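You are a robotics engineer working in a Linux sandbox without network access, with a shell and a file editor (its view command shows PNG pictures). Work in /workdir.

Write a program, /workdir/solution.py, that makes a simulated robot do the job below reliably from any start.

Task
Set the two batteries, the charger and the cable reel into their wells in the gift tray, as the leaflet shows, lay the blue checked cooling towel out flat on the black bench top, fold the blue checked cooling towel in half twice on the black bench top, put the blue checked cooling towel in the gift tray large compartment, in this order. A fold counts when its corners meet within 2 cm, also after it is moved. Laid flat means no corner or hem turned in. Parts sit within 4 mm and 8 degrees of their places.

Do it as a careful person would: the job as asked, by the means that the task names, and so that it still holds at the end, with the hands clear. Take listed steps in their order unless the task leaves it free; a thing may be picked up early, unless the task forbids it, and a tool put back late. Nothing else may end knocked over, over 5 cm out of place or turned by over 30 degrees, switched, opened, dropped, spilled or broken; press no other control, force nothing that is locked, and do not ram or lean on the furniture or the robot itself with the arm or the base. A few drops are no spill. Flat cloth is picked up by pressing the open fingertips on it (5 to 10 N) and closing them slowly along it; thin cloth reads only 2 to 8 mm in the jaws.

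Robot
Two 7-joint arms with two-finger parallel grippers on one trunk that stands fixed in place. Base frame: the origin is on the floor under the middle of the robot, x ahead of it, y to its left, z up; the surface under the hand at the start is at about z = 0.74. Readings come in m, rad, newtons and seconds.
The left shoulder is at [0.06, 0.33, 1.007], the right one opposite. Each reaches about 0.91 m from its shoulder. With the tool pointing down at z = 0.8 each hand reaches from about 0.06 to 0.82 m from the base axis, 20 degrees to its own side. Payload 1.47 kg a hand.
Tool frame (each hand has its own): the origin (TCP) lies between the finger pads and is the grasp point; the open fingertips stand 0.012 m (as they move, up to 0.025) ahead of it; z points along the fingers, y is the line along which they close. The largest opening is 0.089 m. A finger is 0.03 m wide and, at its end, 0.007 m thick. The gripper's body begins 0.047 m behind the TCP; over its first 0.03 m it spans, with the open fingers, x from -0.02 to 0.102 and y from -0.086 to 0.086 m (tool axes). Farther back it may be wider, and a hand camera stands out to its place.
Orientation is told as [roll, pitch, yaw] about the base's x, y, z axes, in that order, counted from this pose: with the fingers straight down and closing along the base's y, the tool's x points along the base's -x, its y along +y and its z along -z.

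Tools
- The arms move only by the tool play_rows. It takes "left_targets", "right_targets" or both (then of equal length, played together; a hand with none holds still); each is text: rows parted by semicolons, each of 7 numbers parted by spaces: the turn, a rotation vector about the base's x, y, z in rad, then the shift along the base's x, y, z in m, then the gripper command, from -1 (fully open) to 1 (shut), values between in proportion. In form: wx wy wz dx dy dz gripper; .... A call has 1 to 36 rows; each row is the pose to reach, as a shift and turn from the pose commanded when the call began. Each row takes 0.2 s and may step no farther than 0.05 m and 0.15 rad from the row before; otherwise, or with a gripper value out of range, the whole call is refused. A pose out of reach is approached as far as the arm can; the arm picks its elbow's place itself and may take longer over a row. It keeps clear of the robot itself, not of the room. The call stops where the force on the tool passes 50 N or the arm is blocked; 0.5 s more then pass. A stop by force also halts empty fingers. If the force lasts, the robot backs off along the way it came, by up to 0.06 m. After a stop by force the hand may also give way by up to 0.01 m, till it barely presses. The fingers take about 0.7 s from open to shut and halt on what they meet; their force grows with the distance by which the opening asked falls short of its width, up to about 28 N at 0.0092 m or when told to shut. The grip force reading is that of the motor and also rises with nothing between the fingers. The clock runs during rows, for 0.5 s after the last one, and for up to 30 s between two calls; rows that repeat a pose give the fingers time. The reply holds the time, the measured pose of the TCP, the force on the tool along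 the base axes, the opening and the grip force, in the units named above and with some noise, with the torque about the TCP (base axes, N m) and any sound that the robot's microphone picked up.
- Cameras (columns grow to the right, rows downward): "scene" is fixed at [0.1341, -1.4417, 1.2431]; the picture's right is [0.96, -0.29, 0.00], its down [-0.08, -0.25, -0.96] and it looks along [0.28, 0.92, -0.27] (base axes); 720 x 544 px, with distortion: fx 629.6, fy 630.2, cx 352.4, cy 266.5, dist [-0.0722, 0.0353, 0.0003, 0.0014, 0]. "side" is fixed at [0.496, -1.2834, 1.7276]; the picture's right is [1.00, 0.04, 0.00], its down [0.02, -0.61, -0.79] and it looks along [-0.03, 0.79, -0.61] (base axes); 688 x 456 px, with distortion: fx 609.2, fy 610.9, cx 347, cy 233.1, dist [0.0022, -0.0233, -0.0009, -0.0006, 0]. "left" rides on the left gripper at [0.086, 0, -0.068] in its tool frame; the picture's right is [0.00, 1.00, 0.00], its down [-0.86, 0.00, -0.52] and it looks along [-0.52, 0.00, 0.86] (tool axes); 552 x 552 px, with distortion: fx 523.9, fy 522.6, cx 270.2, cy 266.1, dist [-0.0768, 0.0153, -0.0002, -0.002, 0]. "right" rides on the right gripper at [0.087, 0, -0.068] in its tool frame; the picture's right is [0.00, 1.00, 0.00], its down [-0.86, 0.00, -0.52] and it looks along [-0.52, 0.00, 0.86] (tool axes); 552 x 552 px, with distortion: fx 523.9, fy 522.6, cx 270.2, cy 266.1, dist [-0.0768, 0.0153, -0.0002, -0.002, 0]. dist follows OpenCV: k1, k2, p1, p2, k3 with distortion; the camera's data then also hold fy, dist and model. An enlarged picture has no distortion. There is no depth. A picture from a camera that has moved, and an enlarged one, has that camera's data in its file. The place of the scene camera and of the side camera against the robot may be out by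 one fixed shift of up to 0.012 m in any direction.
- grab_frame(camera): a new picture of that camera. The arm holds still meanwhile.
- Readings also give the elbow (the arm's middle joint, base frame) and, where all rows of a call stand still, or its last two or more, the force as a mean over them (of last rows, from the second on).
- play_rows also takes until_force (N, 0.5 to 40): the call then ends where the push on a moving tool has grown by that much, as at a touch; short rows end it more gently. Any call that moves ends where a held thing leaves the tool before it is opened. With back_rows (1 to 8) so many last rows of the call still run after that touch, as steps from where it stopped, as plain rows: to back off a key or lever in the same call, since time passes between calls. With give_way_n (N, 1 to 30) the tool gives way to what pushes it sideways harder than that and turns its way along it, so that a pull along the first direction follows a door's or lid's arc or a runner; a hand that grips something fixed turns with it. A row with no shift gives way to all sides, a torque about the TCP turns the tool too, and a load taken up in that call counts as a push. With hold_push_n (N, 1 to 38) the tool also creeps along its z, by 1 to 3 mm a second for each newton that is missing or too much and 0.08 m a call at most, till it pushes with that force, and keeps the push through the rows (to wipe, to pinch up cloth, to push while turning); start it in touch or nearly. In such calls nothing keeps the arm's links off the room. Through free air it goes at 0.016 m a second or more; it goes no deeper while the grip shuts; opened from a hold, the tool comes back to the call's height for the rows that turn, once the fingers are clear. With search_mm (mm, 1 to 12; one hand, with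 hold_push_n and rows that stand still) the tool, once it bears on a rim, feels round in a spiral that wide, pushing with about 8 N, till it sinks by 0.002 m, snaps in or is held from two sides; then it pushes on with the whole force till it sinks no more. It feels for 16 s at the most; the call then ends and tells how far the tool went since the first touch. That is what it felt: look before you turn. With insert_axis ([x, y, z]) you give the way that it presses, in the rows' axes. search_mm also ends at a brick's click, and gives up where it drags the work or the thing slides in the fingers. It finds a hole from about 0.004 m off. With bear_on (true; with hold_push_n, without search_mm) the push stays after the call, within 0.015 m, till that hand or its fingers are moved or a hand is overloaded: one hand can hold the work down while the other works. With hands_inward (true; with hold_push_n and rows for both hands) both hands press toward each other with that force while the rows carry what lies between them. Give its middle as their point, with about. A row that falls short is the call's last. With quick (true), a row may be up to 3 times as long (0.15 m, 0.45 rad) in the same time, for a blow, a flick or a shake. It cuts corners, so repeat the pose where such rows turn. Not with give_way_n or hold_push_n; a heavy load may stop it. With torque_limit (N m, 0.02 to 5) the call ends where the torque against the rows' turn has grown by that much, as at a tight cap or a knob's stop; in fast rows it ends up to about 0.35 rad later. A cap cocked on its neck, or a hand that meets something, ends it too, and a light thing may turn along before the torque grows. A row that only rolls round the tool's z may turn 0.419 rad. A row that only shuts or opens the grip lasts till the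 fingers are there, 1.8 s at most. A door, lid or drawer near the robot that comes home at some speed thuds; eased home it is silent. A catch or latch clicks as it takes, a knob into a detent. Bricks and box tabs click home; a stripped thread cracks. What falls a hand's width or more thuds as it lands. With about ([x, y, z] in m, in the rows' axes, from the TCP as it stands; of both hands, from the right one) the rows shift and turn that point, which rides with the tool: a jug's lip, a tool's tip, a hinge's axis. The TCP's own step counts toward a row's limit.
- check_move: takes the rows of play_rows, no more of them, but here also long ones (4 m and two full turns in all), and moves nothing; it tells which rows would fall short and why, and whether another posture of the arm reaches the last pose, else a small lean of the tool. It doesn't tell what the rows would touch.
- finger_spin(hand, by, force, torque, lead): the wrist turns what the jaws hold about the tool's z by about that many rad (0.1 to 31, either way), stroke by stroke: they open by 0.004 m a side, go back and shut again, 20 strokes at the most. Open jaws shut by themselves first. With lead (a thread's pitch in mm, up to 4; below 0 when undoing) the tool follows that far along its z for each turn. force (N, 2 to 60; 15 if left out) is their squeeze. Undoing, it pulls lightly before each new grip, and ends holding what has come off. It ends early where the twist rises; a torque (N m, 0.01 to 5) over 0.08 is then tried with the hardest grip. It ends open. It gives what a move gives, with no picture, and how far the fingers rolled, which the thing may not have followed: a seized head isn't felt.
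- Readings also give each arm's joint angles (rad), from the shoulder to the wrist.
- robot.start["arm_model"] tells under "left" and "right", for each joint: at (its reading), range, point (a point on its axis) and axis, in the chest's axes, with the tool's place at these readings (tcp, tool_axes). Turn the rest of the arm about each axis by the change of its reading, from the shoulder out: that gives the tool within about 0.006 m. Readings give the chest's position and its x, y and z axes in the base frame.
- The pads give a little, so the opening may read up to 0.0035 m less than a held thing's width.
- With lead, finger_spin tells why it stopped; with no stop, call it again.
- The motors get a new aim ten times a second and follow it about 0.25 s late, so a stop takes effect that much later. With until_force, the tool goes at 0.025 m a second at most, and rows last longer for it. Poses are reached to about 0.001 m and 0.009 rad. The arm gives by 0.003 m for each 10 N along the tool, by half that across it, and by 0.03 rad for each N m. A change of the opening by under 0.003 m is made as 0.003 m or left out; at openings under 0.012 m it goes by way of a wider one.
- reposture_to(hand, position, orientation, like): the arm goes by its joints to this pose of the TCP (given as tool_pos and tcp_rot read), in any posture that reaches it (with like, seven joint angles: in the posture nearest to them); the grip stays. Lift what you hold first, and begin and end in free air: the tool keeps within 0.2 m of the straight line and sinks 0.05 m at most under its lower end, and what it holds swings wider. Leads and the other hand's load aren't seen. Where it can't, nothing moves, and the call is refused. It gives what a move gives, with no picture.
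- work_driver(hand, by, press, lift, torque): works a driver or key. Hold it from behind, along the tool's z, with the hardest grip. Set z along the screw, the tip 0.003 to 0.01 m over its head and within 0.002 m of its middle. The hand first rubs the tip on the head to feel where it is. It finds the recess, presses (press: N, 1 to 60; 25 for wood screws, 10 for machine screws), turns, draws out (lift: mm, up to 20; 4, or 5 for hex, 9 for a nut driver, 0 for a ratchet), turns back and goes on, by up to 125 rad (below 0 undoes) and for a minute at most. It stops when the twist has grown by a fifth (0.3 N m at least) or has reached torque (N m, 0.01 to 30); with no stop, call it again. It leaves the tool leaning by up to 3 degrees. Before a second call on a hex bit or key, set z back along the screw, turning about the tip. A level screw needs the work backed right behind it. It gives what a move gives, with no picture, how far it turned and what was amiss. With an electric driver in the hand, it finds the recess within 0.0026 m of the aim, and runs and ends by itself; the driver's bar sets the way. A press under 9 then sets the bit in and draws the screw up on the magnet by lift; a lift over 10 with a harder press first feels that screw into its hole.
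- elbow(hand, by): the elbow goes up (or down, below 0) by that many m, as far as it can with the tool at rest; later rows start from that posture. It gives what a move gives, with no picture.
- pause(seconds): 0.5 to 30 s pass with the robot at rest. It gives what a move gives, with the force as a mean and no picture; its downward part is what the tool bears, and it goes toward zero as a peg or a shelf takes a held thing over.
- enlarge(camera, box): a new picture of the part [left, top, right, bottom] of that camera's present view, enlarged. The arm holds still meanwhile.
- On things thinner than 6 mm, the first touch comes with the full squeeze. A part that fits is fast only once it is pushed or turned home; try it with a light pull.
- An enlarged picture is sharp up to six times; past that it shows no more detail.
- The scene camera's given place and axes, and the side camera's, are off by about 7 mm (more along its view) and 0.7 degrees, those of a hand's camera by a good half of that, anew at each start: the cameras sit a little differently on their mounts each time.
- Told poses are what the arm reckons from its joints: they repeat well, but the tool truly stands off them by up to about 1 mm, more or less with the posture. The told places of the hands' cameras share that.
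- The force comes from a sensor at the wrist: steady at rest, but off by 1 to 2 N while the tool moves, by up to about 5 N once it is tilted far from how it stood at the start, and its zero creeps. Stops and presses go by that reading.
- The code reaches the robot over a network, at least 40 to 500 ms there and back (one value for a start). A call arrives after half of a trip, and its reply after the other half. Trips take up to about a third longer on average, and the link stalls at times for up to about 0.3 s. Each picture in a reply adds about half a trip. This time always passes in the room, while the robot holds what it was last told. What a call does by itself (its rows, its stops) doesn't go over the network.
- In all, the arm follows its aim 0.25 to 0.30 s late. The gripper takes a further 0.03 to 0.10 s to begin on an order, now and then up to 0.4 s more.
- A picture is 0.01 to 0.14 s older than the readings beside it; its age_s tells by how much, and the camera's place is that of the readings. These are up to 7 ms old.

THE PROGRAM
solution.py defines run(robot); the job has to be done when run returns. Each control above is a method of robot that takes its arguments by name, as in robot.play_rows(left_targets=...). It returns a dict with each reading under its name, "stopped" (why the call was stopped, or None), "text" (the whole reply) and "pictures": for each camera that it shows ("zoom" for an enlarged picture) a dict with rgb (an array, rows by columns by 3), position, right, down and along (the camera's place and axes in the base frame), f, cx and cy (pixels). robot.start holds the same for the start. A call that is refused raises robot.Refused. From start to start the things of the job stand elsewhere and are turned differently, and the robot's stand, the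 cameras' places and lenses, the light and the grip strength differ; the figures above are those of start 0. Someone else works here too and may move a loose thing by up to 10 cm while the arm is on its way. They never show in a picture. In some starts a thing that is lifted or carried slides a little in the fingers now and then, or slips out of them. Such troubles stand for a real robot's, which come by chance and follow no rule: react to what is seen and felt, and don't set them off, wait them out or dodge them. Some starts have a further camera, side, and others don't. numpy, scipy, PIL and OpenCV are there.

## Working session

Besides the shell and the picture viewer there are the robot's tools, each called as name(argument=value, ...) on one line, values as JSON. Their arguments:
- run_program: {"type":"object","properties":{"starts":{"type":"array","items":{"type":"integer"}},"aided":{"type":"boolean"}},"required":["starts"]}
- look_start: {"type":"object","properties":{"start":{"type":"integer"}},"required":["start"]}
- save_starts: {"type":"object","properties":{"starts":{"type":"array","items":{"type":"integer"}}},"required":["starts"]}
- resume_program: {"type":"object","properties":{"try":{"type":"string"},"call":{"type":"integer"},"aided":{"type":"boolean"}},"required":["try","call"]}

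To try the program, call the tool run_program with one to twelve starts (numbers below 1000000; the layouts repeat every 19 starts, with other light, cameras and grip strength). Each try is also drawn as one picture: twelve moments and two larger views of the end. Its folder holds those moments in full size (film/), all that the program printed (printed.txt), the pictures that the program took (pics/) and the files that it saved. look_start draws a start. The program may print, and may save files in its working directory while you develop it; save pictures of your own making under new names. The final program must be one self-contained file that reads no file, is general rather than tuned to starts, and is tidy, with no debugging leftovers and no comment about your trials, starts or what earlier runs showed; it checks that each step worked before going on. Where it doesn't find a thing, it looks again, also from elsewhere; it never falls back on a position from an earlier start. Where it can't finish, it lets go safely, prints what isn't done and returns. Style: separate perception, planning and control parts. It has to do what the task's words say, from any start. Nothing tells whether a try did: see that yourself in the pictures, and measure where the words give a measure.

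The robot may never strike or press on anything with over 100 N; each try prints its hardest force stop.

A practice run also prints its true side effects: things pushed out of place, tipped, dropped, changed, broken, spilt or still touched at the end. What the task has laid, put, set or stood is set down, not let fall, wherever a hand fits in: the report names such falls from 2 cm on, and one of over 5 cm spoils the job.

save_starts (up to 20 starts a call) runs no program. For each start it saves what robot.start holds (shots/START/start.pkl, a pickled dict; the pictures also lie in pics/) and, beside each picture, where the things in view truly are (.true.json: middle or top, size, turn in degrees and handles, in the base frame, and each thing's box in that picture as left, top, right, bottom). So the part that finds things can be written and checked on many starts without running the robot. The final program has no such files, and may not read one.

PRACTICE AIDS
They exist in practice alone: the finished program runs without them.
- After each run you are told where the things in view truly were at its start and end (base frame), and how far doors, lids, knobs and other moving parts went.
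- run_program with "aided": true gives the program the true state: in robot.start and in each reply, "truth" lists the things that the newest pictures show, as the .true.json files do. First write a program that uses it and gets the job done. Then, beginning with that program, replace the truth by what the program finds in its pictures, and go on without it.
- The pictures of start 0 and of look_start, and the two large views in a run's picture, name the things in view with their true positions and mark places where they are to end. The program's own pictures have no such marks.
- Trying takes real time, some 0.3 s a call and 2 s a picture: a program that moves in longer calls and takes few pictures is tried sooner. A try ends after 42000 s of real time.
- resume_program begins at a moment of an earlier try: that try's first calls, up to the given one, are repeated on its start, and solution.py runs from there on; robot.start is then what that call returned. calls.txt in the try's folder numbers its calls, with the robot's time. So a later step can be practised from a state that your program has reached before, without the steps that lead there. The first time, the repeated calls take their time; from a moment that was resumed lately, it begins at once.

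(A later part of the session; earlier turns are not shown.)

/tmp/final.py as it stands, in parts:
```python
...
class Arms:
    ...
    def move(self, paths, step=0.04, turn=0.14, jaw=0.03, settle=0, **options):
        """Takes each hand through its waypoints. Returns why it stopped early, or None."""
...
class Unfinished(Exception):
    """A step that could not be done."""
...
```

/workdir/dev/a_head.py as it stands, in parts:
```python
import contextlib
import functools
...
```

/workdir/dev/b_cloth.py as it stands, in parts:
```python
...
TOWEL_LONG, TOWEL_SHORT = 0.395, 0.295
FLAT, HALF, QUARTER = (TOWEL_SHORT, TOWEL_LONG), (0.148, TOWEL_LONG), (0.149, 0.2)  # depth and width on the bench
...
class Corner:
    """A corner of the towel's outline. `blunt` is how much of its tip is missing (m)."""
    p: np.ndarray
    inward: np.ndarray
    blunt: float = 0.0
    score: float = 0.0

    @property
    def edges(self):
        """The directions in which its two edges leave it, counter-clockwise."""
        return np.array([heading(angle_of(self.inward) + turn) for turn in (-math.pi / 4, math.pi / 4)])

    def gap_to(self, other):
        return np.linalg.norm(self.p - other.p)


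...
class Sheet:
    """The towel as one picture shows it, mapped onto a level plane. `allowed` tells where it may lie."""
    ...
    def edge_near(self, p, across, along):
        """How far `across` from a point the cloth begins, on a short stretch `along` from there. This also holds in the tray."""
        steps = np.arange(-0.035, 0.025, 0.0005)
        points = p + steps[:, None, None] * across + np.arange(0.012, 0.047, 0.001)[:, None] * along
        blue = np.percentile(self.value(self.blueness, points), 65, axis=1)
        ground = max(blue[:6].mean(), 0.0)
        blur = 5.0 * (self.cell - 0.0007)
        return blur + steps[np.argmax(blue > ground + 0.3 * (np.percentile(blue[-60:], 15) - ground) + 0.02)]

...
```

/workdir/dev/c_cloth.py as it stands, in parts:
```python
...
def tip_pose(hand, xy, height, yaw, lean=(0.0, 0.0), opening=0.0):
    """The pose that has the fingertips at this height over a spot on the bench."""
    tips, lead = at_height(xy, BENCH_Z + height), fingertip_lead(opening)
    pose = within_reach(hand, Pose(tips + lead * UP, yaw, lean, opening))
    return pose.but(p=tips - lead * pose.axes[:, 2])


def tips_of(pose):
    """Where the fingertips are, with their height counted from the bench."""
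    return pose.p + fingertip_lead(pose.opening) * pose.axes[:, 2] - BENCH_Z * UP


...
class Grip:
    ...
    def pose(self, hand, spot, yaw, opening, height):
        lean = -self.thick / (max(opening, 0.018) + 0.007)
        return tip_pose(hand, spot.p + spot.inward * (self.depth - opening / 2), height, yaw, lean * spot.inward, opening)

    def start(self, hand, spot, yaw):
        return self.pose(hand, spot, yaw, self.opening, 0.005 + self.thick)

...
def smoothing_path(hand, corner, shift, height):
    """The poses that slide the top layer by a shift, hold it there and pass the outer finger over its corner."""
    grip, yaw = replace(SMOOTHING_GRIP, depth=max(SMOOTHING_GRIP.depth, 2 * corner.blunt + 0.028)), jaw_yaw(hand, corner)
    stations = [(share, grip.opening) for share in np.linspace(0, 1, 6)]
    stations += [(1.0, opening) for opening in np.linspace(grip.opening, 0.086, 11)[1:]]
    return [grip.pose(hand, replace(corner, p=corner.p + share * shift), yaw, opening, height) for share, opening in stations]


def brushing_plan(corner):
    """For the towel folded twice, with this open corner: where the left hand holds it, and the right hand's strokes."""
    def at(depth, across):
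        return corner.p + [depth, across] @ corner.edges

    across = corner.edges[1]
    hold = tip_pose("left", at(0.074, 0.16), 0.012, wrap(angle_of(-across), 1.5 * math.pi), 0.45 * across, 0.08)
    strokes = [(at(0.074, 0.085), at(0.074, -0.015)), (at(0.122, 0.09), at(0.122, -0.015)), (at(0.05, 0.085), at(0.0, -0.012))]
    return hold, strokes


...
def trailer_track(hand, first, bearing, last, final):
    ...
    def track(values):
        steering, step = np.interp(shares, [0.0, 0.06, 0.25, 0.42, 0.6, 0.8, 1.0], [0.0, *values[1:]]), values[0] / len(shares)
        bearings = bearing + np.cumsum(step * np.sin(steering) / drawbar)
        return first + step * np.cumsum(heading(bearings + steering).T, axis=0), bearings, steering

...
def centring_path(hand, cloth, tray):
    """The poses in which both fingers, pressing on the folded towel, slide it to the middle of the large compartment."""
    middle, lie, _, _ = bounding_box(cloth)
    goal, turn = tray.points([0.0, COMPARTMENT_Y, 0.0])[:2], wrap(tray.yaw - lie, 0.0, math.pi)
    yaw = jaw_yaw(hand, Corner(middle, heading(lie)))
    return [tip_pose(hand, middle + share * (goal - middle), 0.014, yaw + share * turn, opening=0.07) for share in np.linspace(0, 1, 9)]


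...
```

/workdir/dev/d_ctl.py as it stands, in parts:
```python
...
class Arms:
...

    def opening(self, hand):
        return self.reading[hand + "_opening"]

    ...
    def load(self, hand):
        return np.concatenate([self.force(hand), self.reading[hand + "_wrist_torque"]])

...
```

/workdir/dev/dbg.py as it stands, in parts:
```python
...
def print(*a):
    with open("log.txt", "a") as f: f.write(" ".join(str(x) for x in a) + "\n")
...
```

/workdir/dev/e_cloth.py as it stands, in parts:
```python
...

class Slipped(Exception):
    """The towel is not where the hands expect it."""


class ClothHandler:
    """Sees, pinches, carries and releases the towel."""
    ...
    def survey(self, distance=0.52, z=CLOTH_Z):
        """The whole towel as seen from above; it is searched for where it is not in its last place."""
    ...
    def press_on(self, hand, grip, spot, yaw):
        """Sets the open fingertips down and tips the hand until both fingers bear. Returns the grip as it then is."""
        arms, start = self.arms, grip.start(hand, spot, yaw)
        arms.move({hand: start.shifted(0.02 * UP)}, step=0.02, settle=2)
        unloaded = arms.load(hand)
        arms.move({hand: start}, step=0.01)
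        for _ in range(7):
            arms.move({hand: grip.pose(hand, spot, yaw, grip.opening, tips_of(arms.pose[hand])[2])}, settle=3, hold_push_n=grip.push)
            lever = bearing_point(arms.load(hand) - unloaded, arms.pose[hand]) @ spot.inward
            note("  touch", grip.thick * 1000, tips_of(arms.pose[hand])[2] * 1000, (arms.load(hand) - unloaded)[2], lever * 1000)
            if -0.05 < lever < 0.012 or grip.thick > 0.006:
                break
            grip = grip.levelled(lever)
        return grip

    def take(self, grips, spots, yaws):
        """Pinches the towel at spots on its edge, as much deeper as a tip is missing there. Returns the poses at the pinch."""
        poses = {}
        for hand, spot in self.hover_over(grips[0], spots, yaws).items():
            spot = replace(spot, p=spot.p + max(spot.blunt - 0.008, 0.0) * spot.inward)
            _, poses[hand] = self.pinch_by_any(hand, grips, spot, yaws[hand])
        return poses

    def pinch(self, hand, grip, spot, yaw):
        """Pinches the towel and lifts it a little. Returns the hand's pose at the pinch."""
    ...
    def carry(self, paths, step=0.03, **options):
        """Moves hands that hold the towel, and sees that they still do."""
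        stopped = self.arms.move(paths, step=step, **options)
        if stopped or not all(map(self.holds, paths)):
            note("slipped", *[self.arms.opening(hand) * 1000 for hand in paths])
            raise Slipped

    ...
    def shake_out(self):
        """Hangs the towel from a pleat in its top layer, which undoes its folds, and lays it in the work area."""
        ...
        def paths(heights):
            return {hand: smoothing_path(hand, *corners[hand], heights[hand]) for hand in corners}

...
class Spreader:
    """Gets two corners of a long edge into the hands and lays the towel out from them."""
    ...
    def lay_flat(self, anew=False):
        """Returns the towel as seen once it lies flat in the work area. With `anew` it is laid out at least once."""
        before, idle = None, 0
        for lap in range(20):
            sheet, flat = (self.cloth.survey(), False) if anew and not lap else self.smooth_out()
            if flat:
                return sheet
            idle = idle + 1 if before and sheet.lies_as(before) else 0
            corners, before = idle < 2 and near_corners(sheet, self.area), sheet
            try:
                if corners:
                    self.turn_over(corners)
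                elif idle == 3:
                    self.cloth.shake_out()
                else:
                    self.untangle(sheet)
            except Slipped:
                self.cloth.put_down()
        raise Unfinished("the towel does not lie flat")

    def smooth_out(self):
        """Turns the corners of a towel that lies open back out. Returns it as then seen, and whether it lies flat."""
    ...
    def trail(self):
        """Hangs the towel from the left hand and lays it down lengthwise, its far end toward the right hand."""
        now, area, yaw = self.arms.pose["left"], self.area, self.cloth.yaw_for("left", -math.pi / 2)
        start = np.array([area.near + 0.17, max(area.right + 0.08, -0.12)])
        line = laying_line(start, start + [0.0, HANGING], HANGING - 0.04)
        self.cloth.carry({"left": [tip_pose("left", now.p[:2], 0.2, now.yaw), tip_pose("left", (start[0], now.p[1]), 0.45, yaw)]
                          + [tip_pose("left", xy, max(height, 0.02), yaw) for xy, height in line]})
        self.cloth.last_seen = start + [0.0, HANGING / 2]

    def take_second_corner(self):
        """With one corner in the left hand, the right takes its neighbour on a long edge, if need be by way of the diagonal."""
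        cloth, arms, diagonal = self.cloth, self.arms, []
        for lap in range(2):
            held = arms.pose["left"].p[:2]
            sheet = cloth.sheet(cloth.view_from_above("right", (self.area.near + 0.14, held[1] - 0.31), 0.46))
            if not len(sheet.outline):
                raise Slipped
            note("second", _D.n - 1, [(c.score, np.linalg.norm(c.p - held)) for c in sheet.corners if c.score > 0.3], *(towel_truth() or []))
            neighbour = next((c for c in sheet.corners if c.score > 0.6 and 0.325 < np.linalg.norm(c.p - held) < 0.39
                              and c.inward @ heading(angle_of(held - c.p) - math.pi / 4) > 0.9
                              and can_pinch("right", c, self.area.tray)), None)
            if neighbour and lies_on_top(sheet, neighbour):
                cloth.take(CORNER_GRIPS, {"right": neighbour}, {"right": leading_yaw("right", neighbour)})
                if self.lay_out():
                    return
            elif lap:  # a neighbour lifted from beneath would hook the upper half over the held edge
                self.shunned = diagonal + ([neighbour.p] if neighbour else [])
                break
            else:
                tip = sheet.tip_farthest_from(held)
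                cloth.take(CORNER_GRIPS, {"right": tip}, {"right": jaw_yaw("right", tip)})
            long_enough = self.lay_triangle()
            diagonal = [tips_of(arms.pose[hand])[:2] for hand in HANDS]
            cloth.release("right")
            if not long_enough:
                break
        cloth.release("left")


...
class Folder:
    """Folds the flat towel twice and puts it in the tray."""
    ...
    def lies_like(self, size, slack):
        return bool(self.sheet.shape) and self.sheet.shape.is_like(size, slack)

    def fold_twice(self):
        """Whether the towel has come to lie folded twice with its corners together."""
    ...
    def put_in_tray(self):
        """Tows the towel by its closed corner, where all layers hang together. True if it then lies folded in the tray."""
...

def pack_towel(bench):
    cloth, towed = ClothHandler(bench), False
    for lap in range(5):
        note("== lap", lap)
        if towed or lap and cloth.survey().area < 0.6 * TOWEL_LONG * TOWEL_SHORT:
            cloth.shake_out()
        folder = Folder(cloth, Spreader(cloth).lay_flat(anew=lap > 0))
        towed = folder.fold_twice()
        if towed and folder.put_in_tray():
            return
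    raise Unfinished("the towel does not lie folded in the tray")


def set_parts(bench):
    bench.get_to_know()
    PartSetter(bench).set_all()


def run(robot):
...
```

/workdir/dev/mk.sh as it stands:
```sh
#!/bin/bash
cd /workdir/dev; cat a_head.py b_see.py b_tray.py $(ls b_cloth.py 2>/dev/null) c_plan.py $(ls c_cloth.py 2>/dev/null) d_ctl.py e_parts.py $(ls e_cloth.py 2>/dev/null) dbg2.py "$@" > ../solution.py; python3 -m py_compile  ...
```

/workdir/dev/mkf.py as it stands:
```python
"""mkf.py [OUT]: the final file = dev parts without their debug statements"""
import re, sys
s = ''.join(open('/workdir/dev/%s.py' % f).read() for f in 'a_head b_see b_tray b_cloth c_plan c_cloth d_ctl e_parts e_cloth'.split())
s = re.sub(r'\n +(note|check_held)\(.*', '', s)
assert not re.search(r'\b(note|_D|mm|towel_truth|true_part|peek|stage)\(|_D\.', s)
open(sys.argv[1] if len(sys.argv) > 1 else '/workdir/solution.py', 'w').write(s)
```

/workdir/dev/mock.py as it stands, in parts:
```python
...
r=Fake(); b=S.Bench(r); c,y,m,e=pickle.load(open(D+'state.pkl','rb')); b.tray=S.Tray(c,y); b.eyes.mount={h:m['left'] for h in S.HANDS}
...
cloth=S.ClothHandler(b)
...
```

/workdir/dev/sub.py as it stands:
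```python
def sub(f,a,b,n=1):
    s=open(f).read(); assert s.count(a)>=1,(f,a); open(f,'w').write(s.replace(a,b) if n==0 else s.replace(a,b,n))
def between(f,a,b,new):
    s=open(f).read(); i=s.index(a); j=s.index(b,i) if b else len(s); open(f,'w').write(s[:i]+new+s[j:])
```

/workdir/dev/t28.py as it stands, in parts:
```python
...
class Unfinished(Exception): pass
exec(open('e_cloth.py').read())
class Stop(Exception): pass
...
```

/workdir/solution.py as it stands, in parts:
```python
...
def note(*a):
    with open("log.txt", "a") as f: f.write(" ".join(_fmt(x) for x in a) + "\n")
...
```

```bash
cd /workdir/dev; grep -h REFUSED ../runs/09[4-7]_*/log.txt | sort | uniq -c; cat > /tmp/p.py <<'E'
from sub import *
a,b,c,e='a_head.py','b_cloth.py','c_cloth.py','e_cloth.py'
s=open(a).read()
open(a,'w').write('''"""Packs the gift tray: the parts into their wells, then the towel laid flat, folded twice and into the large compartment.

Perception measures the tray, the parts and the towel in the pictures of the hands' cameras. Planning turns what was
measured into poses and paths. Control plays these on the arms. The job ties the three together; it checks every step by
sight or by touch, and repeats what did not work. Lengths are in metres and angles in radians, in the robot's base frame.
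"""
'''+s)
sub(b,'''"""How far `across` from a point the cloth begins, on a short stretch `along` from there. This also holds in the tray."""''',
 '''"""How far `across` from a point the cloth begins, on a short stretch `along` from there, also in the tray."""''')
sub(c,'''    return [grip.pose(hand, replace(corner, p=corner.p + share * shift), yaw, opening, height) for share, opening in stations]''',
'''    return [grip.pose(hand, replace(corner, p=corner.p + share * shift), yaw, opening, height)
            for share, opening in stations]''')
sub(c,'''(at(0.122, 0.09), at(0.122, -0.015)), (at(0.05''','''(at(0.122, 0.09), at(0.122, -0.015)),
               (at(0.05''')
sub(c,'''        steering, step = np.interp(shares, [0.0, 0.06, 0.25, 0.42, 0.6, 0.8, 1.0], [0.0, *values[1:]]), values[0] / len(shares)
''','''        steering = np.interp(shares, [0.0, 0.06, 0.25, 0.42, 0.6, 0.8, 1.0], [0.0, *values[1:]])
        step = values[0] / len(shares)
''')
sub(c,"yaw + share * turn, opening=0.07) for share in","yaw + share * turn, opening=0.07)\n            for share in")
sub(e,'''            arms.move({hand: grip.pose(hand, spot, yaw, grip.opening, tips_of(arms.pose[hand])[2])}, settle=3, hold_push_n=grip.push)
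''','''            height = tips_of(arms.pose[hand])[2]
            arms.move({hand: grip.pose(hand, spot, yaw, grip.opening, height)}, settle=3, hold_push_n=grip.push)
''')
sub(e,'''"""Pinches the towel at spots on its edge, as much deeper as a tip is missing there. Returns the poses at the pinch."""''',
'''"""Pinches the towel at spots on its edge, deeper where a tip is missing. Returns the poses at the pinch."""''')
sub(e,'''        self.cloth.carry({"left": [tip_pose("left", now.p[:2], 0.2, now.yaw), tip_pose("left", (start[0], now.p[1]), 0.45, yaw)]
                          + [tip_pose("left", xy, max(height, 0.02), yaw) for xy, height in line]})
''','''        lift = [tip_pose("left", now.p[:2], 0.2, now.yaw), tip_pose("left", (start[0], now.p[1]), 0.45, yaw)]
        self.cloth.carry({"left": lift + [tip_pose("left", xy, max(height, 0.02), yaw) for xy, height in line]})
''')
sub(e,'''"""With one corner in the left hand, the right takes its neighbour on a long edge, if need be by way of the diagonal."""''',
'''"""The right hand takes the corner that shares a long edge with the held one, if need be via the diagonal."""''')
sub(e,'''            return
    raise Unfinished("the towel does not lie folded in the tray")''','''            return
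        print("The towel is not folded neatly", "in the tray." if towed else "on the bench.")
    raise Unfinished("the towel does not lie folded in the tray")''')
E
PYTHONPATH=. python3 /tmp/p.py; python3 mkf.py /tmp/final.py; python3 lint.py /tmp/final.py | grep -v -E "unused local|self.hand|SPACING"; awk 'length>120{print NR": "$0}' /tmp/final.py; cat mock.py
```

```text
      3 REFUSED reposture_to it found no way there; nothing moved
lines 2246 longest 124
1: """Packs the gift tray: the parts into their wells, then the towel laid flat, folded twice and into the large compartment.
5: sight or by touch, and repeats what did not work. Lengths are in metres and angles in radians, in the robot's base frame.
128:         if LEAST_STRETCH < arm_stretch(hand, leant) <= MOST_STRETCH and np.linalg.norm(wrist_offset(hand, leant)) > 0.18:
674:             at = (index + way * np.arange(round(skip / self.SPACING), round(span / self.SPACING) + 1)) % len(self.outline)
696:         before, after = self.outline - np.roll(self.outline, 15, axis=0), np.roll(self.outline, -15, axis=0) - self.outline
725:         """Where, within half a check of a guess, the top layer's check has its corner. A bent tip does not affect this."""
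732:             depth = wrap(CHECK + (np.angle(wave) - phases) * CHECK / (2 * math.pi), best.edges @ (middle - guess.p), CHECK)
898:         near = [unit((o.p - part.p)[:2]) * (o.gap_to(part) - o.kind.length / 2) for o in others if o.gap_to(part) > 0.03]
923:     finger = np.stack(np.meshgrid(np.linspace(-0.016, 0.016, 17), np.linspace(0.002, 0.0135, 7)), axis=-1).reshape(-1, 2)
925:     for turn, aside in itertools.product(np.arange(24) * math.pi / 24, (0.0, 0.004, -0.004, 0.008, -0.008, 0.012, -0.012)):
933:             pose = upright_pose(hand, middle + [aside, (low + high) / 2] @ axes, tips, lie + turn, high - low + 0.007, tray)
1056:         return tip_pose(hand, spot.p + spot.inward * (self.depth - opening / 2), height, yaw, lean * spot.inward, opening)
1073: TWO_LAYER_GRIP = Grip(0.06, 0.044, 9, 0.002, slide=0.005, slack=0.012, partial=0.0032)  # a taut lift drags the top layer
1097:     grip, yaw = replace(SMOOTHING_GRIP, depth=max(SMOOTHING_GRIP.depth, 2 * corner.blunt + 0.028)), jaw_yaw(hand, corner)
1132:     fingers = pose.p[:2] + np.array([[x, y] for x in np.linspace(-0.018, 0.018, 19) for y in np.linspace(-0.045, 0.045, 46)]
1134:     return np.linalg.norm(pose.lean) < grip.thick / grip.opening + 0.025 and tray.ground_under(fingers).max() <= TRAY_FLOOR
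1167:     return [tip_pose(hand, origin + (goal - origin) * share, height, start.yaw + turn * min(1.0, share / 0.9), lean * tip)
1172:     """The places and bearings of a grip that tows a trailer between two states, steering as gently as its reach allows."""
1184:         return np.concatenate([2000 * (places[-1] - last), [200 * (bearings[-1] - final), 10 * values[0]], 100 * too_far,
1210:     """The poses in which both fingers, pressing on the folded towel, slide it to the middle of the large compartment."""
1468:             plans = [(calibration_poses(hand, part.p, self.tray), part) for part in self.parts if part.kind is not CHARGER]
1602:             bench.tray = replace(bench.tray, centre=bench.tray.centre + (tray.seat(well).p - bench.tray.seat(well).p)[:2])
1836:                 self.arms.move({hand: pose.at_z(min(pose.p[2], 0.81 if self.area.tray.covers(pose.p, 0.05) else 0.785))})
1857:         """Passes the fingers just over the folded towel to turn a hem back out. They stand apart, as shut ones snag it."""
1872:             arms.move({hand: [arms.pose[hand].at_z(spot.p[2] + 0.02), spot.shifted(0.02 * UP), spot]}, step=0.012, settle=2)
1943:             doubtful = [corner for corner in (far if lap else shape.corners) if corner.blunt > (0.008, 0.0105, 0.0135)[lap]]
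1947:                 self.cloth.smooth({"left" if corner.p[1] > shape.middle[1] else "right": (corner, np.zeros(2))}, layers=1)
1957:         cloth.carry({hand: within_reach(hand, arms.pose[hand].at_z(0.92).shifted(-SIDE[hand] * closer)) for hand in HANDS})
2103:         spot, target = (replace(end, p=end.p - 0.012 * corner.edges[0]) for end in map(shape.middle_of, ("left", "right")))
2109:             cloth.carry({"left": fold_arc("left", start, target.p + (TWO_LAYER_GRIP.depth + 0.004) * target.inward, turn,
2132:         """Whether the open corner feels as it should: a hidden layer that ends short makes it thin, a tucked one thick."""
2140:         layers, distance, play, short = (2, 0.52, 0.008, (0.003, 0.0)) if size is HALF else (4, 0.36, 0.0, (0.002, 0.002))
2150:                      if np.linalg.norm(move[1]) > 0.004 + 0.001 * lap or move[0].score <= 1.0 or size is HALF and not lap}
2167:         """Tows the towel by its closed corner, where all layers hang together. True if it then lies folded in the tray."""
"""mock.py: runs the cloth stages of ../solution.py on a fake robot that shows stored pictures (code paths only)"""
import pickle, glob, os, sys, numpy as np
from scipy.spatial.transform import Rotation as R
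os.makedirs('/tmp/mock', exist_ok=True); os.chdir('/tmp/mock'); open('log.txt','w').close()
sys.path.insert(0,'/workdir'); import solution as S
D='/workdir/runs/095_start75/'
class Fake:
    class Refused(Exception): pass
    def __init__(s): s.start=s.r=dict(pickle.load(open('/workdir/shots/0/start.pkl','rb'))); s.r['stopped']=None; s.pics=[]
    def play_rows(s,**k):
        r=dict(s.r)
        for h in S.HANDS:
            if h+'_targets' in k:
                v=np.array(k[h+'_targets'].split(';')[-1].split(),float)
                r[h+'_tool_pos']=list(np.array(r[h+'_tool_pos'])+v[3:6]); r[h+'_tcp_rot']=list((R.from_rotvec(v[:3])*R.from_euler('xyz',r[h+'_tcp_rot'])).as_euler('xyz'))
                r[h+'_opening']=max((1-v[6])/2*.089,.005)
        s.r=r; return r
    def pause(s,**k): return s.r
    def reposture_to(s,hand,position,orientation,like):
        s.r=dict(s.r); s.r[hand+'_tool_pos']=position; s.r[hand+'_tcp_rot']=orientation; s.r[hand+'_joint angles']=like; return s.r
    def grab_frame(s,camera):
        p=pickle.load(open(glob.glob(D+'snap_%03d_*.pkl'%s.pic)[0],'rb')); return dict(s.r,pictures={camera:p},truth=p['truth'])
r=Fake(); b=S.Bench(r); c,y,m,e=pickle.load(open(D+'state.pkl','rb')); b.tray=S.Tray(c,y); b.eyes.mount={h:m['left'] for h in S.HANDS}
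b.find_edge=lambda:e; b.locate_tray=lambda:None
cloth=S.ClothHandler(b)
r.pic=41; sheet,flat=S.Spreader(cloth).smooth_out(); print('flat',flat)
f=S.Folder(cloth,sheet); r.pic=45
print('half',f.align(S.HALF,[sheet.shape.corners[3],sheet.shape.corners[0]]))
if hasattr(S,'VARIANT'): S.VARIANT[:]=[1,.005]
cov=S.Sheet.covers; S.Sheet.covers=lambda s,p:False
sv=cloth.survey
def survey(*a,**k): r.pic=50; return sv(*a,**k)
cloth.survey=survey
print('quarter',f.fold_across())
va=cloth.view_from_above
def view(*a,**k): r.pic=56; return va(*a,**k)
cloth.view_from_above=view
print('tray',f.put_in_tray())
print(open('log.txt').read()[-1500:])
```

```bash
cd /workdir/dev; cat > /tmp/p.py <<'E'
from sub import *
a,b,c,d,e='a_head.py','b_cloth.py','c_cloth.py','d_ctl.py','e_cloth.py'
between(a,'"""Packs','import contextlib','''"""Packs the gift tray: the parts into their wells, then the towel, laid flat and folded twice, into its compartment.

Perception measures the tray, the parts and the towel in the pictures of the hands' cameras. Planning turns what was
measured into poses and paths. Control plays these on the arms. The job ties the three together: it checks every step
by sight or by touch and repeats what did not work. Lengths are in metres and angles in radians, in the base frame.
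"""
''')
sub(d,'''    def opening(self, hand):''','''    @property
    def clock(self):
        return self.reading["clock"]

    def opening(self, hand):''')
sub(e,'''class Slipped(Exception):''','''PATIENCE = 2900  # seconds, after which the towel is not laid out any more
LAST_ROUND = PATIENCE - 800


class Slipped(Exception):''')
sub(e,'''        for lap in range(20):
            sheet, flat = (self.cloth.survey(), False) if anew and not lap else self.smooth_out()
''','''        while self.arms.clock < PATIENCE:
            sheet, flat = (self.cloth.survey(), False) if anew and not before else self.smooth_out()
''')
between(e,'def pack_towel(','def set_parts(','''def pack_towel(bench):
    """A towel that does not come out neat is opened and folded anew, as long as there is time."""
    cloth, towed = ClothHandler(bench), False
    for lap in itertools.count():
        note("== lap", lap)
        if towed or lap and cloth.survey().area < 0.6 * TOWEL_LONG * TOWEL_SHORT:
            cloth.shake_out()
        folder = Folder(cloth, Spreader(cloth).lay_flat(anew=lap > 0))
        neat = folder.fold_twice()
        towed = neat or bench.arms.clock > LAST_ROUND and folder.lies_like(QUARTER, 0.02)
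        if towed and folder.put_in_tray() and neat:
            return
        if bench.arms.clock > LAST_ROUND:
            raise Unfinished("the towel's corners do not meet in the tray")
        print("The towel is not neat %s: folding it anew." % ("in the tray" if towed else "on the bench"))


''')
sub('mock.py',"cov=S.Sheet.covers; S.Sheet.covers=lambda s,p:False\n","")
sub('mock.py',"print(open('log.txt')","""n=[0]
def lf(s,anew=False): n[0]+=1; r.r['clock']=cloth.arms.reading['clock']=900*n[0]; return sheet
S.ClothHandler=lambda b:cloth; cloth.shake_out=lambda:None
r.pic=41; cloth.survey=sv; cloth.view_from_above=va; print('lay',bool(S.Spreader(cloth).lay_flat()))
S.Spreader.lay_flat=lf; S.Folder.fold_twice=lambda s:n[0]==2
S.Folder.put_in_tray=lambda s:False
try: S.pack_towel(b)
except S.Unfinished as u: print('U',u,n)
print(open('log.txt')""")
E
PYTHONPATH=. python3 /tmp/p.py; python3 mkf.py; python3 lint.py ../solution.py | grep -v -E "unused local|self.hand|SPACING"; python3 mock.py; grep -n "clock" ../solution.py; python3 - <<'E'
import pickle
f=open('/workdir/runs/097_start91/record.pkl','rb'); print('clock' in pickle.load(f)); k={}
while True:
    try: n,a,r=pickle.load(f)
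    except EOFError: break
    k.setdefault(n,set()).add(bool(r) and 'clock' in r)
print(k)
E
```

```text
lines 2257 longest 124
flat True
half True
quarter False
tray True
lay True
The towel is not neat on the bench: folding it anew.
The towel is not neat in the tray: folding it anew.
U the towel's corners do not meet in the tray [3]

554:        """The directions in which its two edges leave it, counter-clockwise."""
563:    """The four-sided figure that an outline follows, counter-clockwise from its near right corner.
644:        """The outline, counter-clockwise at even spacing, and where it is not just the end of the view."""
1261:    def clock(self):
1262:        return self.reading["clock"]
1924:        while self.arms.clock < PATIENCE:
2235:        towed = neat or bench.arms.clock > LAST_ROUND and folder.lies_like(QUARTER, 0.02)
2238:        if bench.arms.clock > LAST_ROUND:
True
{'play_rows': {True}, 'grab_frame': {False}, 'reposture_to': {True}}
```

run_program(starts=[103,104,105,106,107,108,109,110,111,112,113,114], aided=false)

```text
start 103: the program ran to its end; ended at 718 s after 382 calls; force stops 0; side effects: none; picture: runs/098_start103/film.png
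truly, at the start (base frame, m): gift battery middle [0.387, -0.179, 0.749], turned 14.0 degrees; gift battery middle [0.445, 0.004, 0.749], turned -126.0 degrees; charger middle [0.369, -0.394, 0.751], turned 27.0 degrees; cable reel middle [0.524, -0.04, 0.749], turned -97.0 degrees; blue checked cooling towel middle [0.635, 0.386, 0.756], its own corners [[0.574, 0.431, 0.741], [0.522, 0.37, 0.741], [0.751, 0.408, 0.742], [0.757, 0.475, 0.741]], 30% lying open; black bench top top [0.67, -0.02, 0.74], turned 90.0 degrees; gift tray large compartment top [0.56, -0.291, 0.744], turned -90.0 degrees; gift tray middle [0.56, -0.34, 0.755], turned -90.0 degrees; leaflet middle [0.832, -0.302, 0.873], turned -99.0 degrees
truly, at the end (base frame, m): gift battery middle [0.508, -0.44, 0.753], turned 1.0 degrees; gift battery middle [0.466, -0.441, 0.753], turned 0.0 degrees; charger middle [0.569, -0.44, 0.755], turned -90.0 degrees; cable reel middle [0.639, -0.44, 0.753], turned -98.0 degrees; blue checked cooling towel middle [0.57, -0.301, 0.747], its own corners [[0.483, -0.229, 0.749], [0.48, -0.224, 0.751], [0.482, -0.227, 0.754], [0.479, -0.229, 0.754]], 27% lying open; black bench top top [0.67, -0.02, 0.74], turned 90.0 degrees; gift tray large compartment top [0.56, -0.291, 0.744], turned -90.0 degrees

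start 104: the program ran to its end; ended at 2516 s after 1293 calls; force stops 0; side effects: none; picture: runs/098_start104/film.png
truly, at the start (base frame, m): gift battery middle [0.348, 0.13, 0.749], turned 67.0 degrees; gift battery middle [0.258, -0.061, 0.749], turned 134.0 degrees; charger middle [0.29, -0.245, 0.751], turned -84.0 degrees; cable reel middle [0.391, 0.022, 0.749], turned -31.0 degrees; blue checked cooling towel middle [0.494, 0.434, 0.76], its own corners [[0.415, 0.488, 0.742], [0.397, 0.412, 0.741], [0.63, 0.461, 0.741], [0.6, 0.53, 0.741]], 27% lying open; black bench top top [0.57, 0.13, 0.74], turned 90.0 degrees; gift tray large compartment top [0.46, -0.141, 0.744], turned -90.0 degrees; gift tray middle [0.46, -0.19, 0.755], turned -90.0 degrees; leaflet middle [0.746, -0.04, 0.873], turned -86.0 degrees
truly, at the end (base frame, m): gift battery middle [0.367, -0.29, 0.754], turned 1.0 degrees; gift battery middle [0.409, -0.291, 0.753], turned 0.0 degrees; charger middle [0.469, -0.29, 0.755], turned -90.0 degrees; cable reel middle [0.541, -0.29, 0.753], turned -35.0 degrees; blue checked cooling towel middle [0.339, 0.164, 0.747], its own corners [[0.276, 0.037, 0.741], [0.287, 0.049, 0.744], [0.29, 0.056, 0.754], [0.251, 0.258, 0.741]], 32% lying open; black bench top top [0.57, 0.13, 0.74], turned 90.0 degrees; gift tray large compartment top [0.46, -0.141, 0.744], turned -90.0 degrees
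The towel is not neat in the tray: folding it anew.
The towel is not neat on the bench: folding it anew.
Not done: the towel flat, folded twice and into the tray (the towel's corners do not meet in the tray)

start 105: the program ran to its end; ended at 2268 s after 1187 calls; force stops 0; side effects: none; picture: runs/098_start105/film.png
truly, at the start (base frame, m): gift battery middle [0.28, -0.245, 0.749], turned -168.0 degrees; gift battery middle [0.399, -0.455, 0.749], turned 145.0 degrees; charger middle [0.341, -0.277, 0.751], turned 60.0 degrees; cable reel middle [0.408, 0.089, 0.749], turned 85.0 degrees; blue checked cooling towel middle [0.589, 0.377, 0.757], its own corners [[0.544, 0.443, 0.741], [0.48, 0.394, 0.741], [0.72, 0.384, 0.741], [0.745, 0.411, 0.741]], 29% lying open; black bench top top [0.62, 0.08, 0.74], turned 90.0 degrees; gift tray large compartment top [0.51, -0.191, 0.744], turned -90.0 degrees; gift tray middle [0.51, -0.24, 0.755], turned -90.0 degrees
truly, at the end (base frame, m): gift battery middle [0.417, -0.337, 0.753], turned -1.0 degrees; gift battery middle [0.458, -0.337, 0.753], turned 0.0 degrees; charger middle [0.518, -0.339, 0.755], turned -91.0 degrees; cable reel middle [0.588, -0.339, 0.753], turned 83.0 degrees; blue checked cooling towel middle [0.517, -0.193, 0.748], its own corners [[0.417, -0.124, 0.751], [0.421, -0.126, 0.759], [0.422, -0.132, 0.754], [0.431, -0.132, 0.763]], 27% lying open; black bench top top [0.62, 0.08, 0.74], turned 90.0 degrees; gift tray large compartment top [0.51, -0.19, 0.744], turned -90.0 degrees
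The towel is not neat on the bench: folding it anew.
The towel is not neat in the tray: folding it anew.

start 106: the program ran to its end; ended at 783 s after 376 calls; force stops 0; side effects: none; picture: runs/098_start106/film.png
truly, at the start (base frame, m): gift battery middle [0.49, -0.01, 0.749], turned -141.0 degrees; gift battery middle [0.355, -0.306, 0.749], turned -179.0 degrees; charger middle [0.358, -0.419, 0.751], turned -47.0 degrees; cable reel middle [0.409, 0.049, 0.749], turned -171.0 degrees; blue checked cooling towel middle [0.617, 0.351, 0.758], its own corners [[0.564, 0.42, 0.741], [0.512, 0.369, 0.741], [0.723, 0.357, 0.741], [0.75, 0.43, 0.741]], 32% lying open; black bench top top [0.67, 0.03, 0.74], turned 90.0 degrees; gift tray large compartment top [0.56, -0.241, 0.744], turned -90.0 degrees; gift tray middle [0.56, -0.29, 0.755], turned -90.0 degrees
truly, at the end (base frame, m): gift battery middle [0.466, -0.389, 0.754], turned 0.0 degrees; gift battery middle [0.509, -0.389, 0.754], turned 0.0 degrees; charger middle [0.568, -0.389, 0.755], turned -89.0 degrees; cable reel middle [0.64, -0.389, 0.753], turned -178.0 degrees; blue checked cooling towel middle [0.559, -0.239, 0.748], its own corners [[0.476, -0.167, 0.747], [0.468, -0.169, 0.748], [0.466, -0.17, 0.754], [0.462, -0.167, 0.747]], 26% lying open; black bench top top [0.67, 0.03, 0.74], turned 90.0 degrees; gift tray large compartment top [0.56, -0.241, 0.744], turned -90.0 degrees

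start 107: the program ran to its end; ended at 2064 s after 1053 calls; force stops 0; side effects: none; picture: runs/098_start107/film.png
truly, at the start (base frame, m): gift battery middle [0.34, -0.268, 0.749], turned 11.0 degrees; gift battery middle [0.418, -0.079, 0.749], turned -89.0 degrees; charger middle [0.367, -0.394, 0.751], turned -54.0 degrees; cable reel middle [0.383, 0.064, 0.749], turned 15.0 degrees; blue checked cooling towel middle [0.627, 0.29, 0.757], its own corners [[0.604, 0.367, 0.741], [0.526, 0.345, 0.741], [0.735, 0.192, 0.741], [0.791, 0.271, 0.741]], 30% lying open; black bench top top [0.67, 0.03, 0.74], turned 90.0 degrees; gift tray large compartment top [0.56, -0.241, 0.744], turned -90.0 degrees; gift tray middle [0.56, -0.29, 0.755], turned -90.0 degrees; leaflet middle [0.831, -0.193, 0.873], turned -83.0 degrees
truly, at the end (base frame, m): gift battery middle [0.51, -0.389, 0.754], turned 0.0 degrees; gift battery middle [0.468, -0.391, 0.754], turned 0.0 degrees; charger middle [0.569, -0.388, 0.755], turned -90.0 degrees; cable reel middle [0.64, -0.39, 0.753], turned 0.0 degrees; blue checked cooling towel middle [0.56, -0.247, 0.749], its own corners [[0.46, -0.182, 0.745], [0.462, -0.18, 0.745], [0.467, -0.18, 0.751], [0.47, -0.18, 0.753]], 25% lying open; black bench top top [0.67, 0.03, 0.74], turned 90.0 degrees; gift tray large compartment top [0.561, -0.24, 0.744], turned -90.0 degrees
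The towel is not neat in the tray: folding it anew.
The towel is not neat in the tray: folding it anew.

start 108: the program ran to its end; ended at 2403 s after 1259 calls; force stops 0; side effects: none; picture: runs/098_start108/film.png
truly, at the start (base frame, m): gift battery middle [0.45, 0.07, 0.749], turned -116.0 degrees; gift battery middle [0.34, 0.155, 0.749], turned 25.0 degrees; charger middle [0.344, -0.428, 0.751], turned 5.0 degrees; cable reel middle [0.528, 0.108, 0.749], turned 87.0 degrees; blue checked cooling towel middle [0.49, 0.427, 0.756], its own corners [[0.427, 0.487, 0.741], [0.39, 0.432, 0.741], [0.615, 0.4, 0.741], [0.609, 0.527, 0.741]], 31% lying open; black bench top top [0.62, 0.08, 0.74], turned 90.0 degrees; gift tray large compartment top [0.51, -0.191, 0.744], turned -90.0 degrees; gift tray middle [0.51, -0.24, 0.755], turned -90.0 degrees
truly, at the end (base frame, m): gift battery middle [0.416, -0.339, 0.754], turned 0.0 degrees; gift battery middle [0.459, -0.339, 0.754], turned 0.0 degrees; charger middle [0.519, -0.339, 0.755], turned -90.0 degrees; cable reel middle [0.591, -0.339, 0.753], turned 85.0 degrees; blue checked cooling towel middle [0.52, -0.199, 0.748], its own corners [[0.432, -0.125, 0.751], [0.429, -0.122, 0.745], [0.436, -0.123, 0.757], [0.431, -0.126, 0.753]], 26% lying open; black bench top top [0.62, 0.08, 0.74], turned 90.0 degrees; gift tray large compartment top [0.511, -0.191, 0.744], turned -90.0 degrees
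The towel is not neat in the tray: folding it anew.
The towel is not neat on the bench: folding it anew.
The towel is not neat in the tray: folding it anew.

start 109: the program ran to its end; ended at 700 s after 377 calls; force stops 0; side effects: none; picture: runs/098_start109/film.png
truly, at the start (base frame, m): gift battery middle [0.526, 0.14, 0.749], turned 128.0 degrees; gift battery middle [0.4, 0.003, 0.749], turned -158.0 degrees; charger middle [0.355, -0.36, 0.751], turned -145.0 degrees; cable reel middle [0.369, -0.113, 0.749], turned -49.0 degrees; blue checked cooling towel middle [0.56, 0.375, 0.76], its own corners [[0.518, 0.443, 0.741], [0.476, 0.4, 0.741], [0.687, 0.356, 0.741], [0.681, 0.423, 0.746]], 24% lying open; black bench top top [0.67, 0.08, 0.74], turned 90.0 degrees; gift tray large compartment top [0.56, -0.191, 0.744], turned -90.0 degrees; gift tray middle [0.56, -0.24, 0.755], turned -90.0 degrees; leaflet middle [0.832, -0.09, 0.873], turned -85.0 degrees
truly, at the end (base frame, m): gift battery middle [0.467, -0.342, 0.753], turned 0.0 degrees; gift battery middle [0.509, -0.342, 0.754], turned 0.0 degrees; charger middle [0.569, -0.341, 0.755], turned -90.0 degrees; cable reel middle [0.64, -0.34, 0.753], turned 40.0 degrees; blue checked cooling towel middle [0.561, -0.188, 0.747], its own corners [[0.464, -0.118, 0.747], [0.464, -0.114, 0.745], [0.47, -0.12, 0.754], [0.467, -0.124, 0.754]], 27% lying open; black bench top top [0.67, 0.08, 0.74], turned 90.0 degrees; gift tray large compartment top [0.56, -0.192, 0.744], turned -90.0 degrees

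start 110: the program ran to its end; ended at 2662 s after 1463 calls; force stops 0; side effects: none; picture: runs/098_start110/film.png
truly, at the start (base frame, m): gift battery middle [0.343, 0.1, 0.749], turned -55.0 degrees; gift battery middle [0.302, -0.038, 0.749], turned 140.0 degrees; charger middle [0.329, -0.371, 0.751], turned -19.0 degrees; cable reel middle [0.456, -0.001, 0.749], turned -18.0 degrees; blue checked cooling towel middle [0.605, 0.444, 0.76], its own corners [[0.575, 0.507, 0.741], [0.51, 0.469, 0.741], [0.724, 0.414, 0.741], [0.727, 0.478, 0.745]], 21% lying open; black bench top top [0.62, 0.08, 0.74], turned 90.0 degrees; gift tray large compartment top [0.51, -0.191, 0.744], turned -90.0 degrees; gift tray middle [0.51, -0.24, 0.755], turned -90.0 degrees; leaflet middle [0.81, -0.16, 0.873], turned -92.0 degrees
truly, at the end (base frame, m): gift battery middle [0.414, -0.339, 0.753], turned 0.0 degrees; gift battery middle [0.456, -0.339, 0.753], turned 0.0 degrees; charger middle [0.518, -0.34, 0.755], turned -90.0 degrees; cable reel middle [0.588, -0.34, 0.753], turned -17.0 degrees; blue checked cooling towel middle [0.361, 0.143, 0.747], its own corners [[0.306, 0.015, 0.741], [0.313, 0.028, 0.743], [0.31, 0.036, 0.752], [0.276, 0.208, 0.741]], 33% lying open; black bench top top [0.62, 0.08, 0.74], turned 90.0 degrees; gift tray large compartment top [0.51, -0.191, 0.744], turned -90.0 degrees
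The towel is not neat on the bench: folding it anew.
The towel is not neat on the bench: folding it anew.
The towel is not neat on the bench: folding it anew.
The towel is not neat on the bench: folding it anew.
Not done: the towel flat, folded twice and into the tray (the towel's corners do not meet in the tray)

start 111: the program ran to its end; ended at 977 s after 519 calls; force stops 0; side effects: none; picture: runs/098_start111/film.png
truly, at the start (base frame, m): gift battery middle [0.253, -0.196, 0.749], turned 26.0 degrees; gift battery middle [0.277, -0.292, 0.749], turned 13.0 degrees; charger middle [0.273, -0.466, 0.751], turned 10.0 degrees; cable reel middle [0.269, -0.061, 0.749], turned -40.0 degrees; blue checked cooling towel middle [0.467, 0.299, 0.757], its own corners [[0.399, 0.353, 0.741], [0.359, 0.282, 0.741], [0.585, 0.31, 0.752], [0.568, 0.376, 0.741]], 27% lying open; black bench top top [0.57, -0.02, 0.74], turned 90.0 degrees; gift tray large compartment top [0.46, -0.291, 0.744], turned -90.0 degrees; gift tray middle [0.46, -0.34, 0.755], turned -90.0 degrees; leaflet middle [0.747, -0.325, 0.873], turned -80.0 degrees
truly, at the end (base frame, m): gift battery middle [0.366, -0.439, 0.754], turned 0.0 degrees; gift battery middle [0.408, -0.44, 0.754], turned 0.0 degrees; charger middle [0.467, -0.441, 0.755], turned -90.0 degrees; cable reel middle [0.539, -0.44, 0.753], turned -66.0 degrees; blue checked cooling towel middle [0.474, -0.295, 0.747], its own corners [[0.394, -0.214, 0.758], [0.388, -0.216, 0.753], [0.39, -0.215, 0.752], [0.389, -0.212, 0.748]], 26% lying open; black bench top top [0.57, -0.02, 0.74], turned 90.0 degrees; gift tray large compartment top [0.46, -0.291, 0.744], turned -90.0 degrees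; gift tray middle [0.46, -0.34, 0.755], turned -90.0 degrees

start 112: the program ran to its end; ended at 911 s after 498 calls; force stops 0; side effects: none; picture: runs/098_start112/film.png
truly, at the start (base frame, m): gift battery middle [0.255, -0.439, 0.749], turned 149.0 degrees; gift battery middle [0.367, -0.009, 0.749], turned 124.0 degrees; charger middle [0.275, -0.299, 0.751], turned -112.0 degrees; cable reel middle [0.272, -0.08, 0.749], turned -156.0 degrees; blue checked cooling towel middle [0.506, 0.395, 0.759], its own corners [[0.453, 0.452, 0.741], [0.41, 0.387, 0.742], [0.642, 0.377, 0.742], [0.585, 0.5, 0.741]], 27% lying open; black bench top top [0.57, 0.08, 0.74], turned 90.0 degrees; gift tray large compartment top [0.46, -0.191, 0.744], turned -90.0 degrees; leaflet middle [0.744, -0.183, 0.873], turned -95.0 degrees; gift tray middle [0.46, -0.24, 0.755], turned -90.0 degrees
truly, at the end (base frame, m): gift battery middle [0.408, -0.338, 0.754], turned 0.0 degrees; gift battery middle [0.366, -0.337, 0.754], turned 0.0 degrees; charger middle [0.468, -0.338, 0.755], turned -90.0 degrees; cable reel middle [0.539, -0.338, 0.753], turned 117.0 degrees; blue checked cooling towel middle [0.455, -0.194, 0.747], its own corners [[0.355, -0.132, 0.747], [0.354, -0.13, 0.745], [0.359, -0.131, 0.754], [0.356, -0.133, 0.748]], 26% lying open; black bench top top [0.57, 0.08, 0.74], turned 90.0 degrees; gift tray large compartment top [0.46, -0.19, 0.744], turned -90.0 degrees

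start 113: the program ran to its end; ended at 1647 s after 900 calls; force stops 0; side effects: none; picture: runs/098_start113/film.png
truly, at the start (base frame, m): gift battery middle [0.581, -0.198, 0.749], turned -75.0 degrees; gift battery middle [0.354, -0.4, 0.749], turned 2.0 degrees; charger middle [0.384, -0.48, 0.751], turned 60.0 degrees; cable reel middle [0.451, -0.26, 0.749], turned 124.0 degrees; blue checked cooling towel middle [0.544, 0.193, 0.755], its own corners [[0.497, 0.254, 0.741], [0.434, 0.201, 0.741], [0.674, 0.188, 0.741], [0.699, 0.255, 0.741]], 31% lying open; black bench top top [0.67, -0.17, 0.74], turned 90.0 degrees; gift tray large compartment top [0.56, -0.441, 0.744], turned -90.0 degrees; gift tray middle [0.56, -0.49, 0.755], turned -90.0 degrees
truly, at the end (base frame, m): gift battery middle [0.465, -0.59, 0.753], turned 0.0 degrees; gift battery middle [0.51, -0.59, 0.753], turned 0.0 degrees; charger middle [0.569, -0.59, 0.755], turned -91.0 degrees; cable reel middle [0.642, -0.59, 0.753], turned 124.0 degrees; blue checked cooling towel middle [0.56, -0.444, 0.748], its own corners [[0.46, -0.375, 0.745], [0.463, -0.375, 0.752], [0.464, -0.379, 0.752], [0.473, -0.379, 0.759]], 26% lying open; black bench top top [0.67, -0.17, 0.74], turned 90.0 degrees; gift tray large compartment top [0.561, -0.441, 0.744], turned -90.0 degrees; gift tray middle [0.561, -0.49, 0.755], turned -90.0 degrees
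The towel is not neat in the tray: folding it anew.

start 114: the program ran to its end; ended at 810 s after 446 calls; force stops 0; side effects: none; picture: runs/098_start114/film.png
truly, at the start (base frame, m): gift battery middle [0.278, 0.015, 0.749], turned 154.0 degrees; gift battery middle [0.258, -0.27, 0.749], turned -28.0 degrees; charger middle [0.265, -0.406, 0.751], turned -78.0 degrees; cable reel middle [0.434, -0.031, 0.749], turned -34.0 degrees; blue checked cooling towel middle [0.558, 0.331, 0.759], its own corners [[0.511, 0.412, 0.741], [0.466, 0.367, 0.741], [0.682, 0.285, 0.746], [0.694, 0.401, 0.741]], 30% lying open; black bench top top [0.57, 0.03, 0.74], turned 90.0 degrees; gift tray large compartment top [0.46, -0.241, 0.744], turned -90.0 degrees; gift tray middle [0.46, -0.29, 0.755], turned -90.0 degrees; leaflet middle [0.734, -0.309, 0.873], turned -87.0 degrees
truly, at the end (base frame, m): gift battery middle [0.365, -0.391, 0.753], turned 0.0 degrees; gift battery middle [0.409, -0.389, 0.754], turned 0.0 degrees; charger middle [0.469, -0.39, 0.755], turned -90.0 degrees; cable reel middle [0.541, -0.389, 0.753], turned -34.0 degrees; blue checked cooling towel middle [0.468, -0.251, 0.748], its own corners [[0.374, -0.173, 0.748], [0.377, -0.175, 0.75], [0.377, -0.187, 0.752], [0.384, -0.184, 0.758]], 26% lying open; black bench top top [0.57, 0.03, 0.74], turned 90.0 degrees; gift tray large compartment top [0.46, -0.241, 0.744], turned -90.0 degrees; gift tray middle [0.46, -0.29, 0.755], turned -90.0 degrees
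```

```bash
cd /workdir/runs; ls 098_start107 | head; ls 098_start107/pics | head -8; ls 098_start107/pics | wc -l; cat 098_start107/pics/$(ls 098_start107/pics | grep json | sed -n 20p); head -5 098_start107/calls.txt; cat 098_start107/printed.txt; ls 098_start107/film; ls -la --time-style=full-iso 098_start*/film.png | awk '{print $7,$9}'
```

```text
calls.txt
film
film.png
pics
printed.txt
solution.py
000_left.json
000_left.png
000_right.json
000_right.png
000_scene.json
000_scene.png
000_side.json
000_side.png
244
{"position": [0.4354, 0.1276, 0.9212], "right": [0.7712, -0.6366, 0.0033], "down": [-0.5757, -0.6952, 0.4303], "along": [-0.2716, -0.3338, -0.9027], "f": 523.9, "cx": 270.2, "cy": 266.1, "fy": 522.6, "dist": [-0.0768, 0.0153, -0.0002, -0.002, 0], "model": "radial", "age_s": 0.031}1 5.1 s play_rows
2 6.4 s play_rows
3 11.6 s play_rows
4 13.7 s play_rows
5 13.9 s grab_frame
The towel is not neat in the tray: folding it anew.
The towel is not neat in the tray: folding it anew.
00_0s.png
01_47s.png
02_119s.png
03_190s.png
04_302s.png
05_471s.png
06_722s.png
07_894s.png
08_1101s.png
09_1355s.png
10_1762s.png
11_2064s.png
00:00:00.000000000 098_start103/film.png
00:00:00.000000000 098_start104/film.png
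00:00:00.000000000 098_start105/film.png
00:00:00.000000000 098_start106/film.png
00:00:00.000000000 098_start107/film.png
00:00:00.000000000 098_start108/film.png
00:00:00.000000000 098_start109/film.png
00:00:00.000000000 098_start110/film.png
00:00:00.000000000 098_start111/film.png
00:00:00.000000000 098_start112/film.png
00:00:00.000000000 098_start113/film.png
00:00:00.000000000 098_start114/film.png
```

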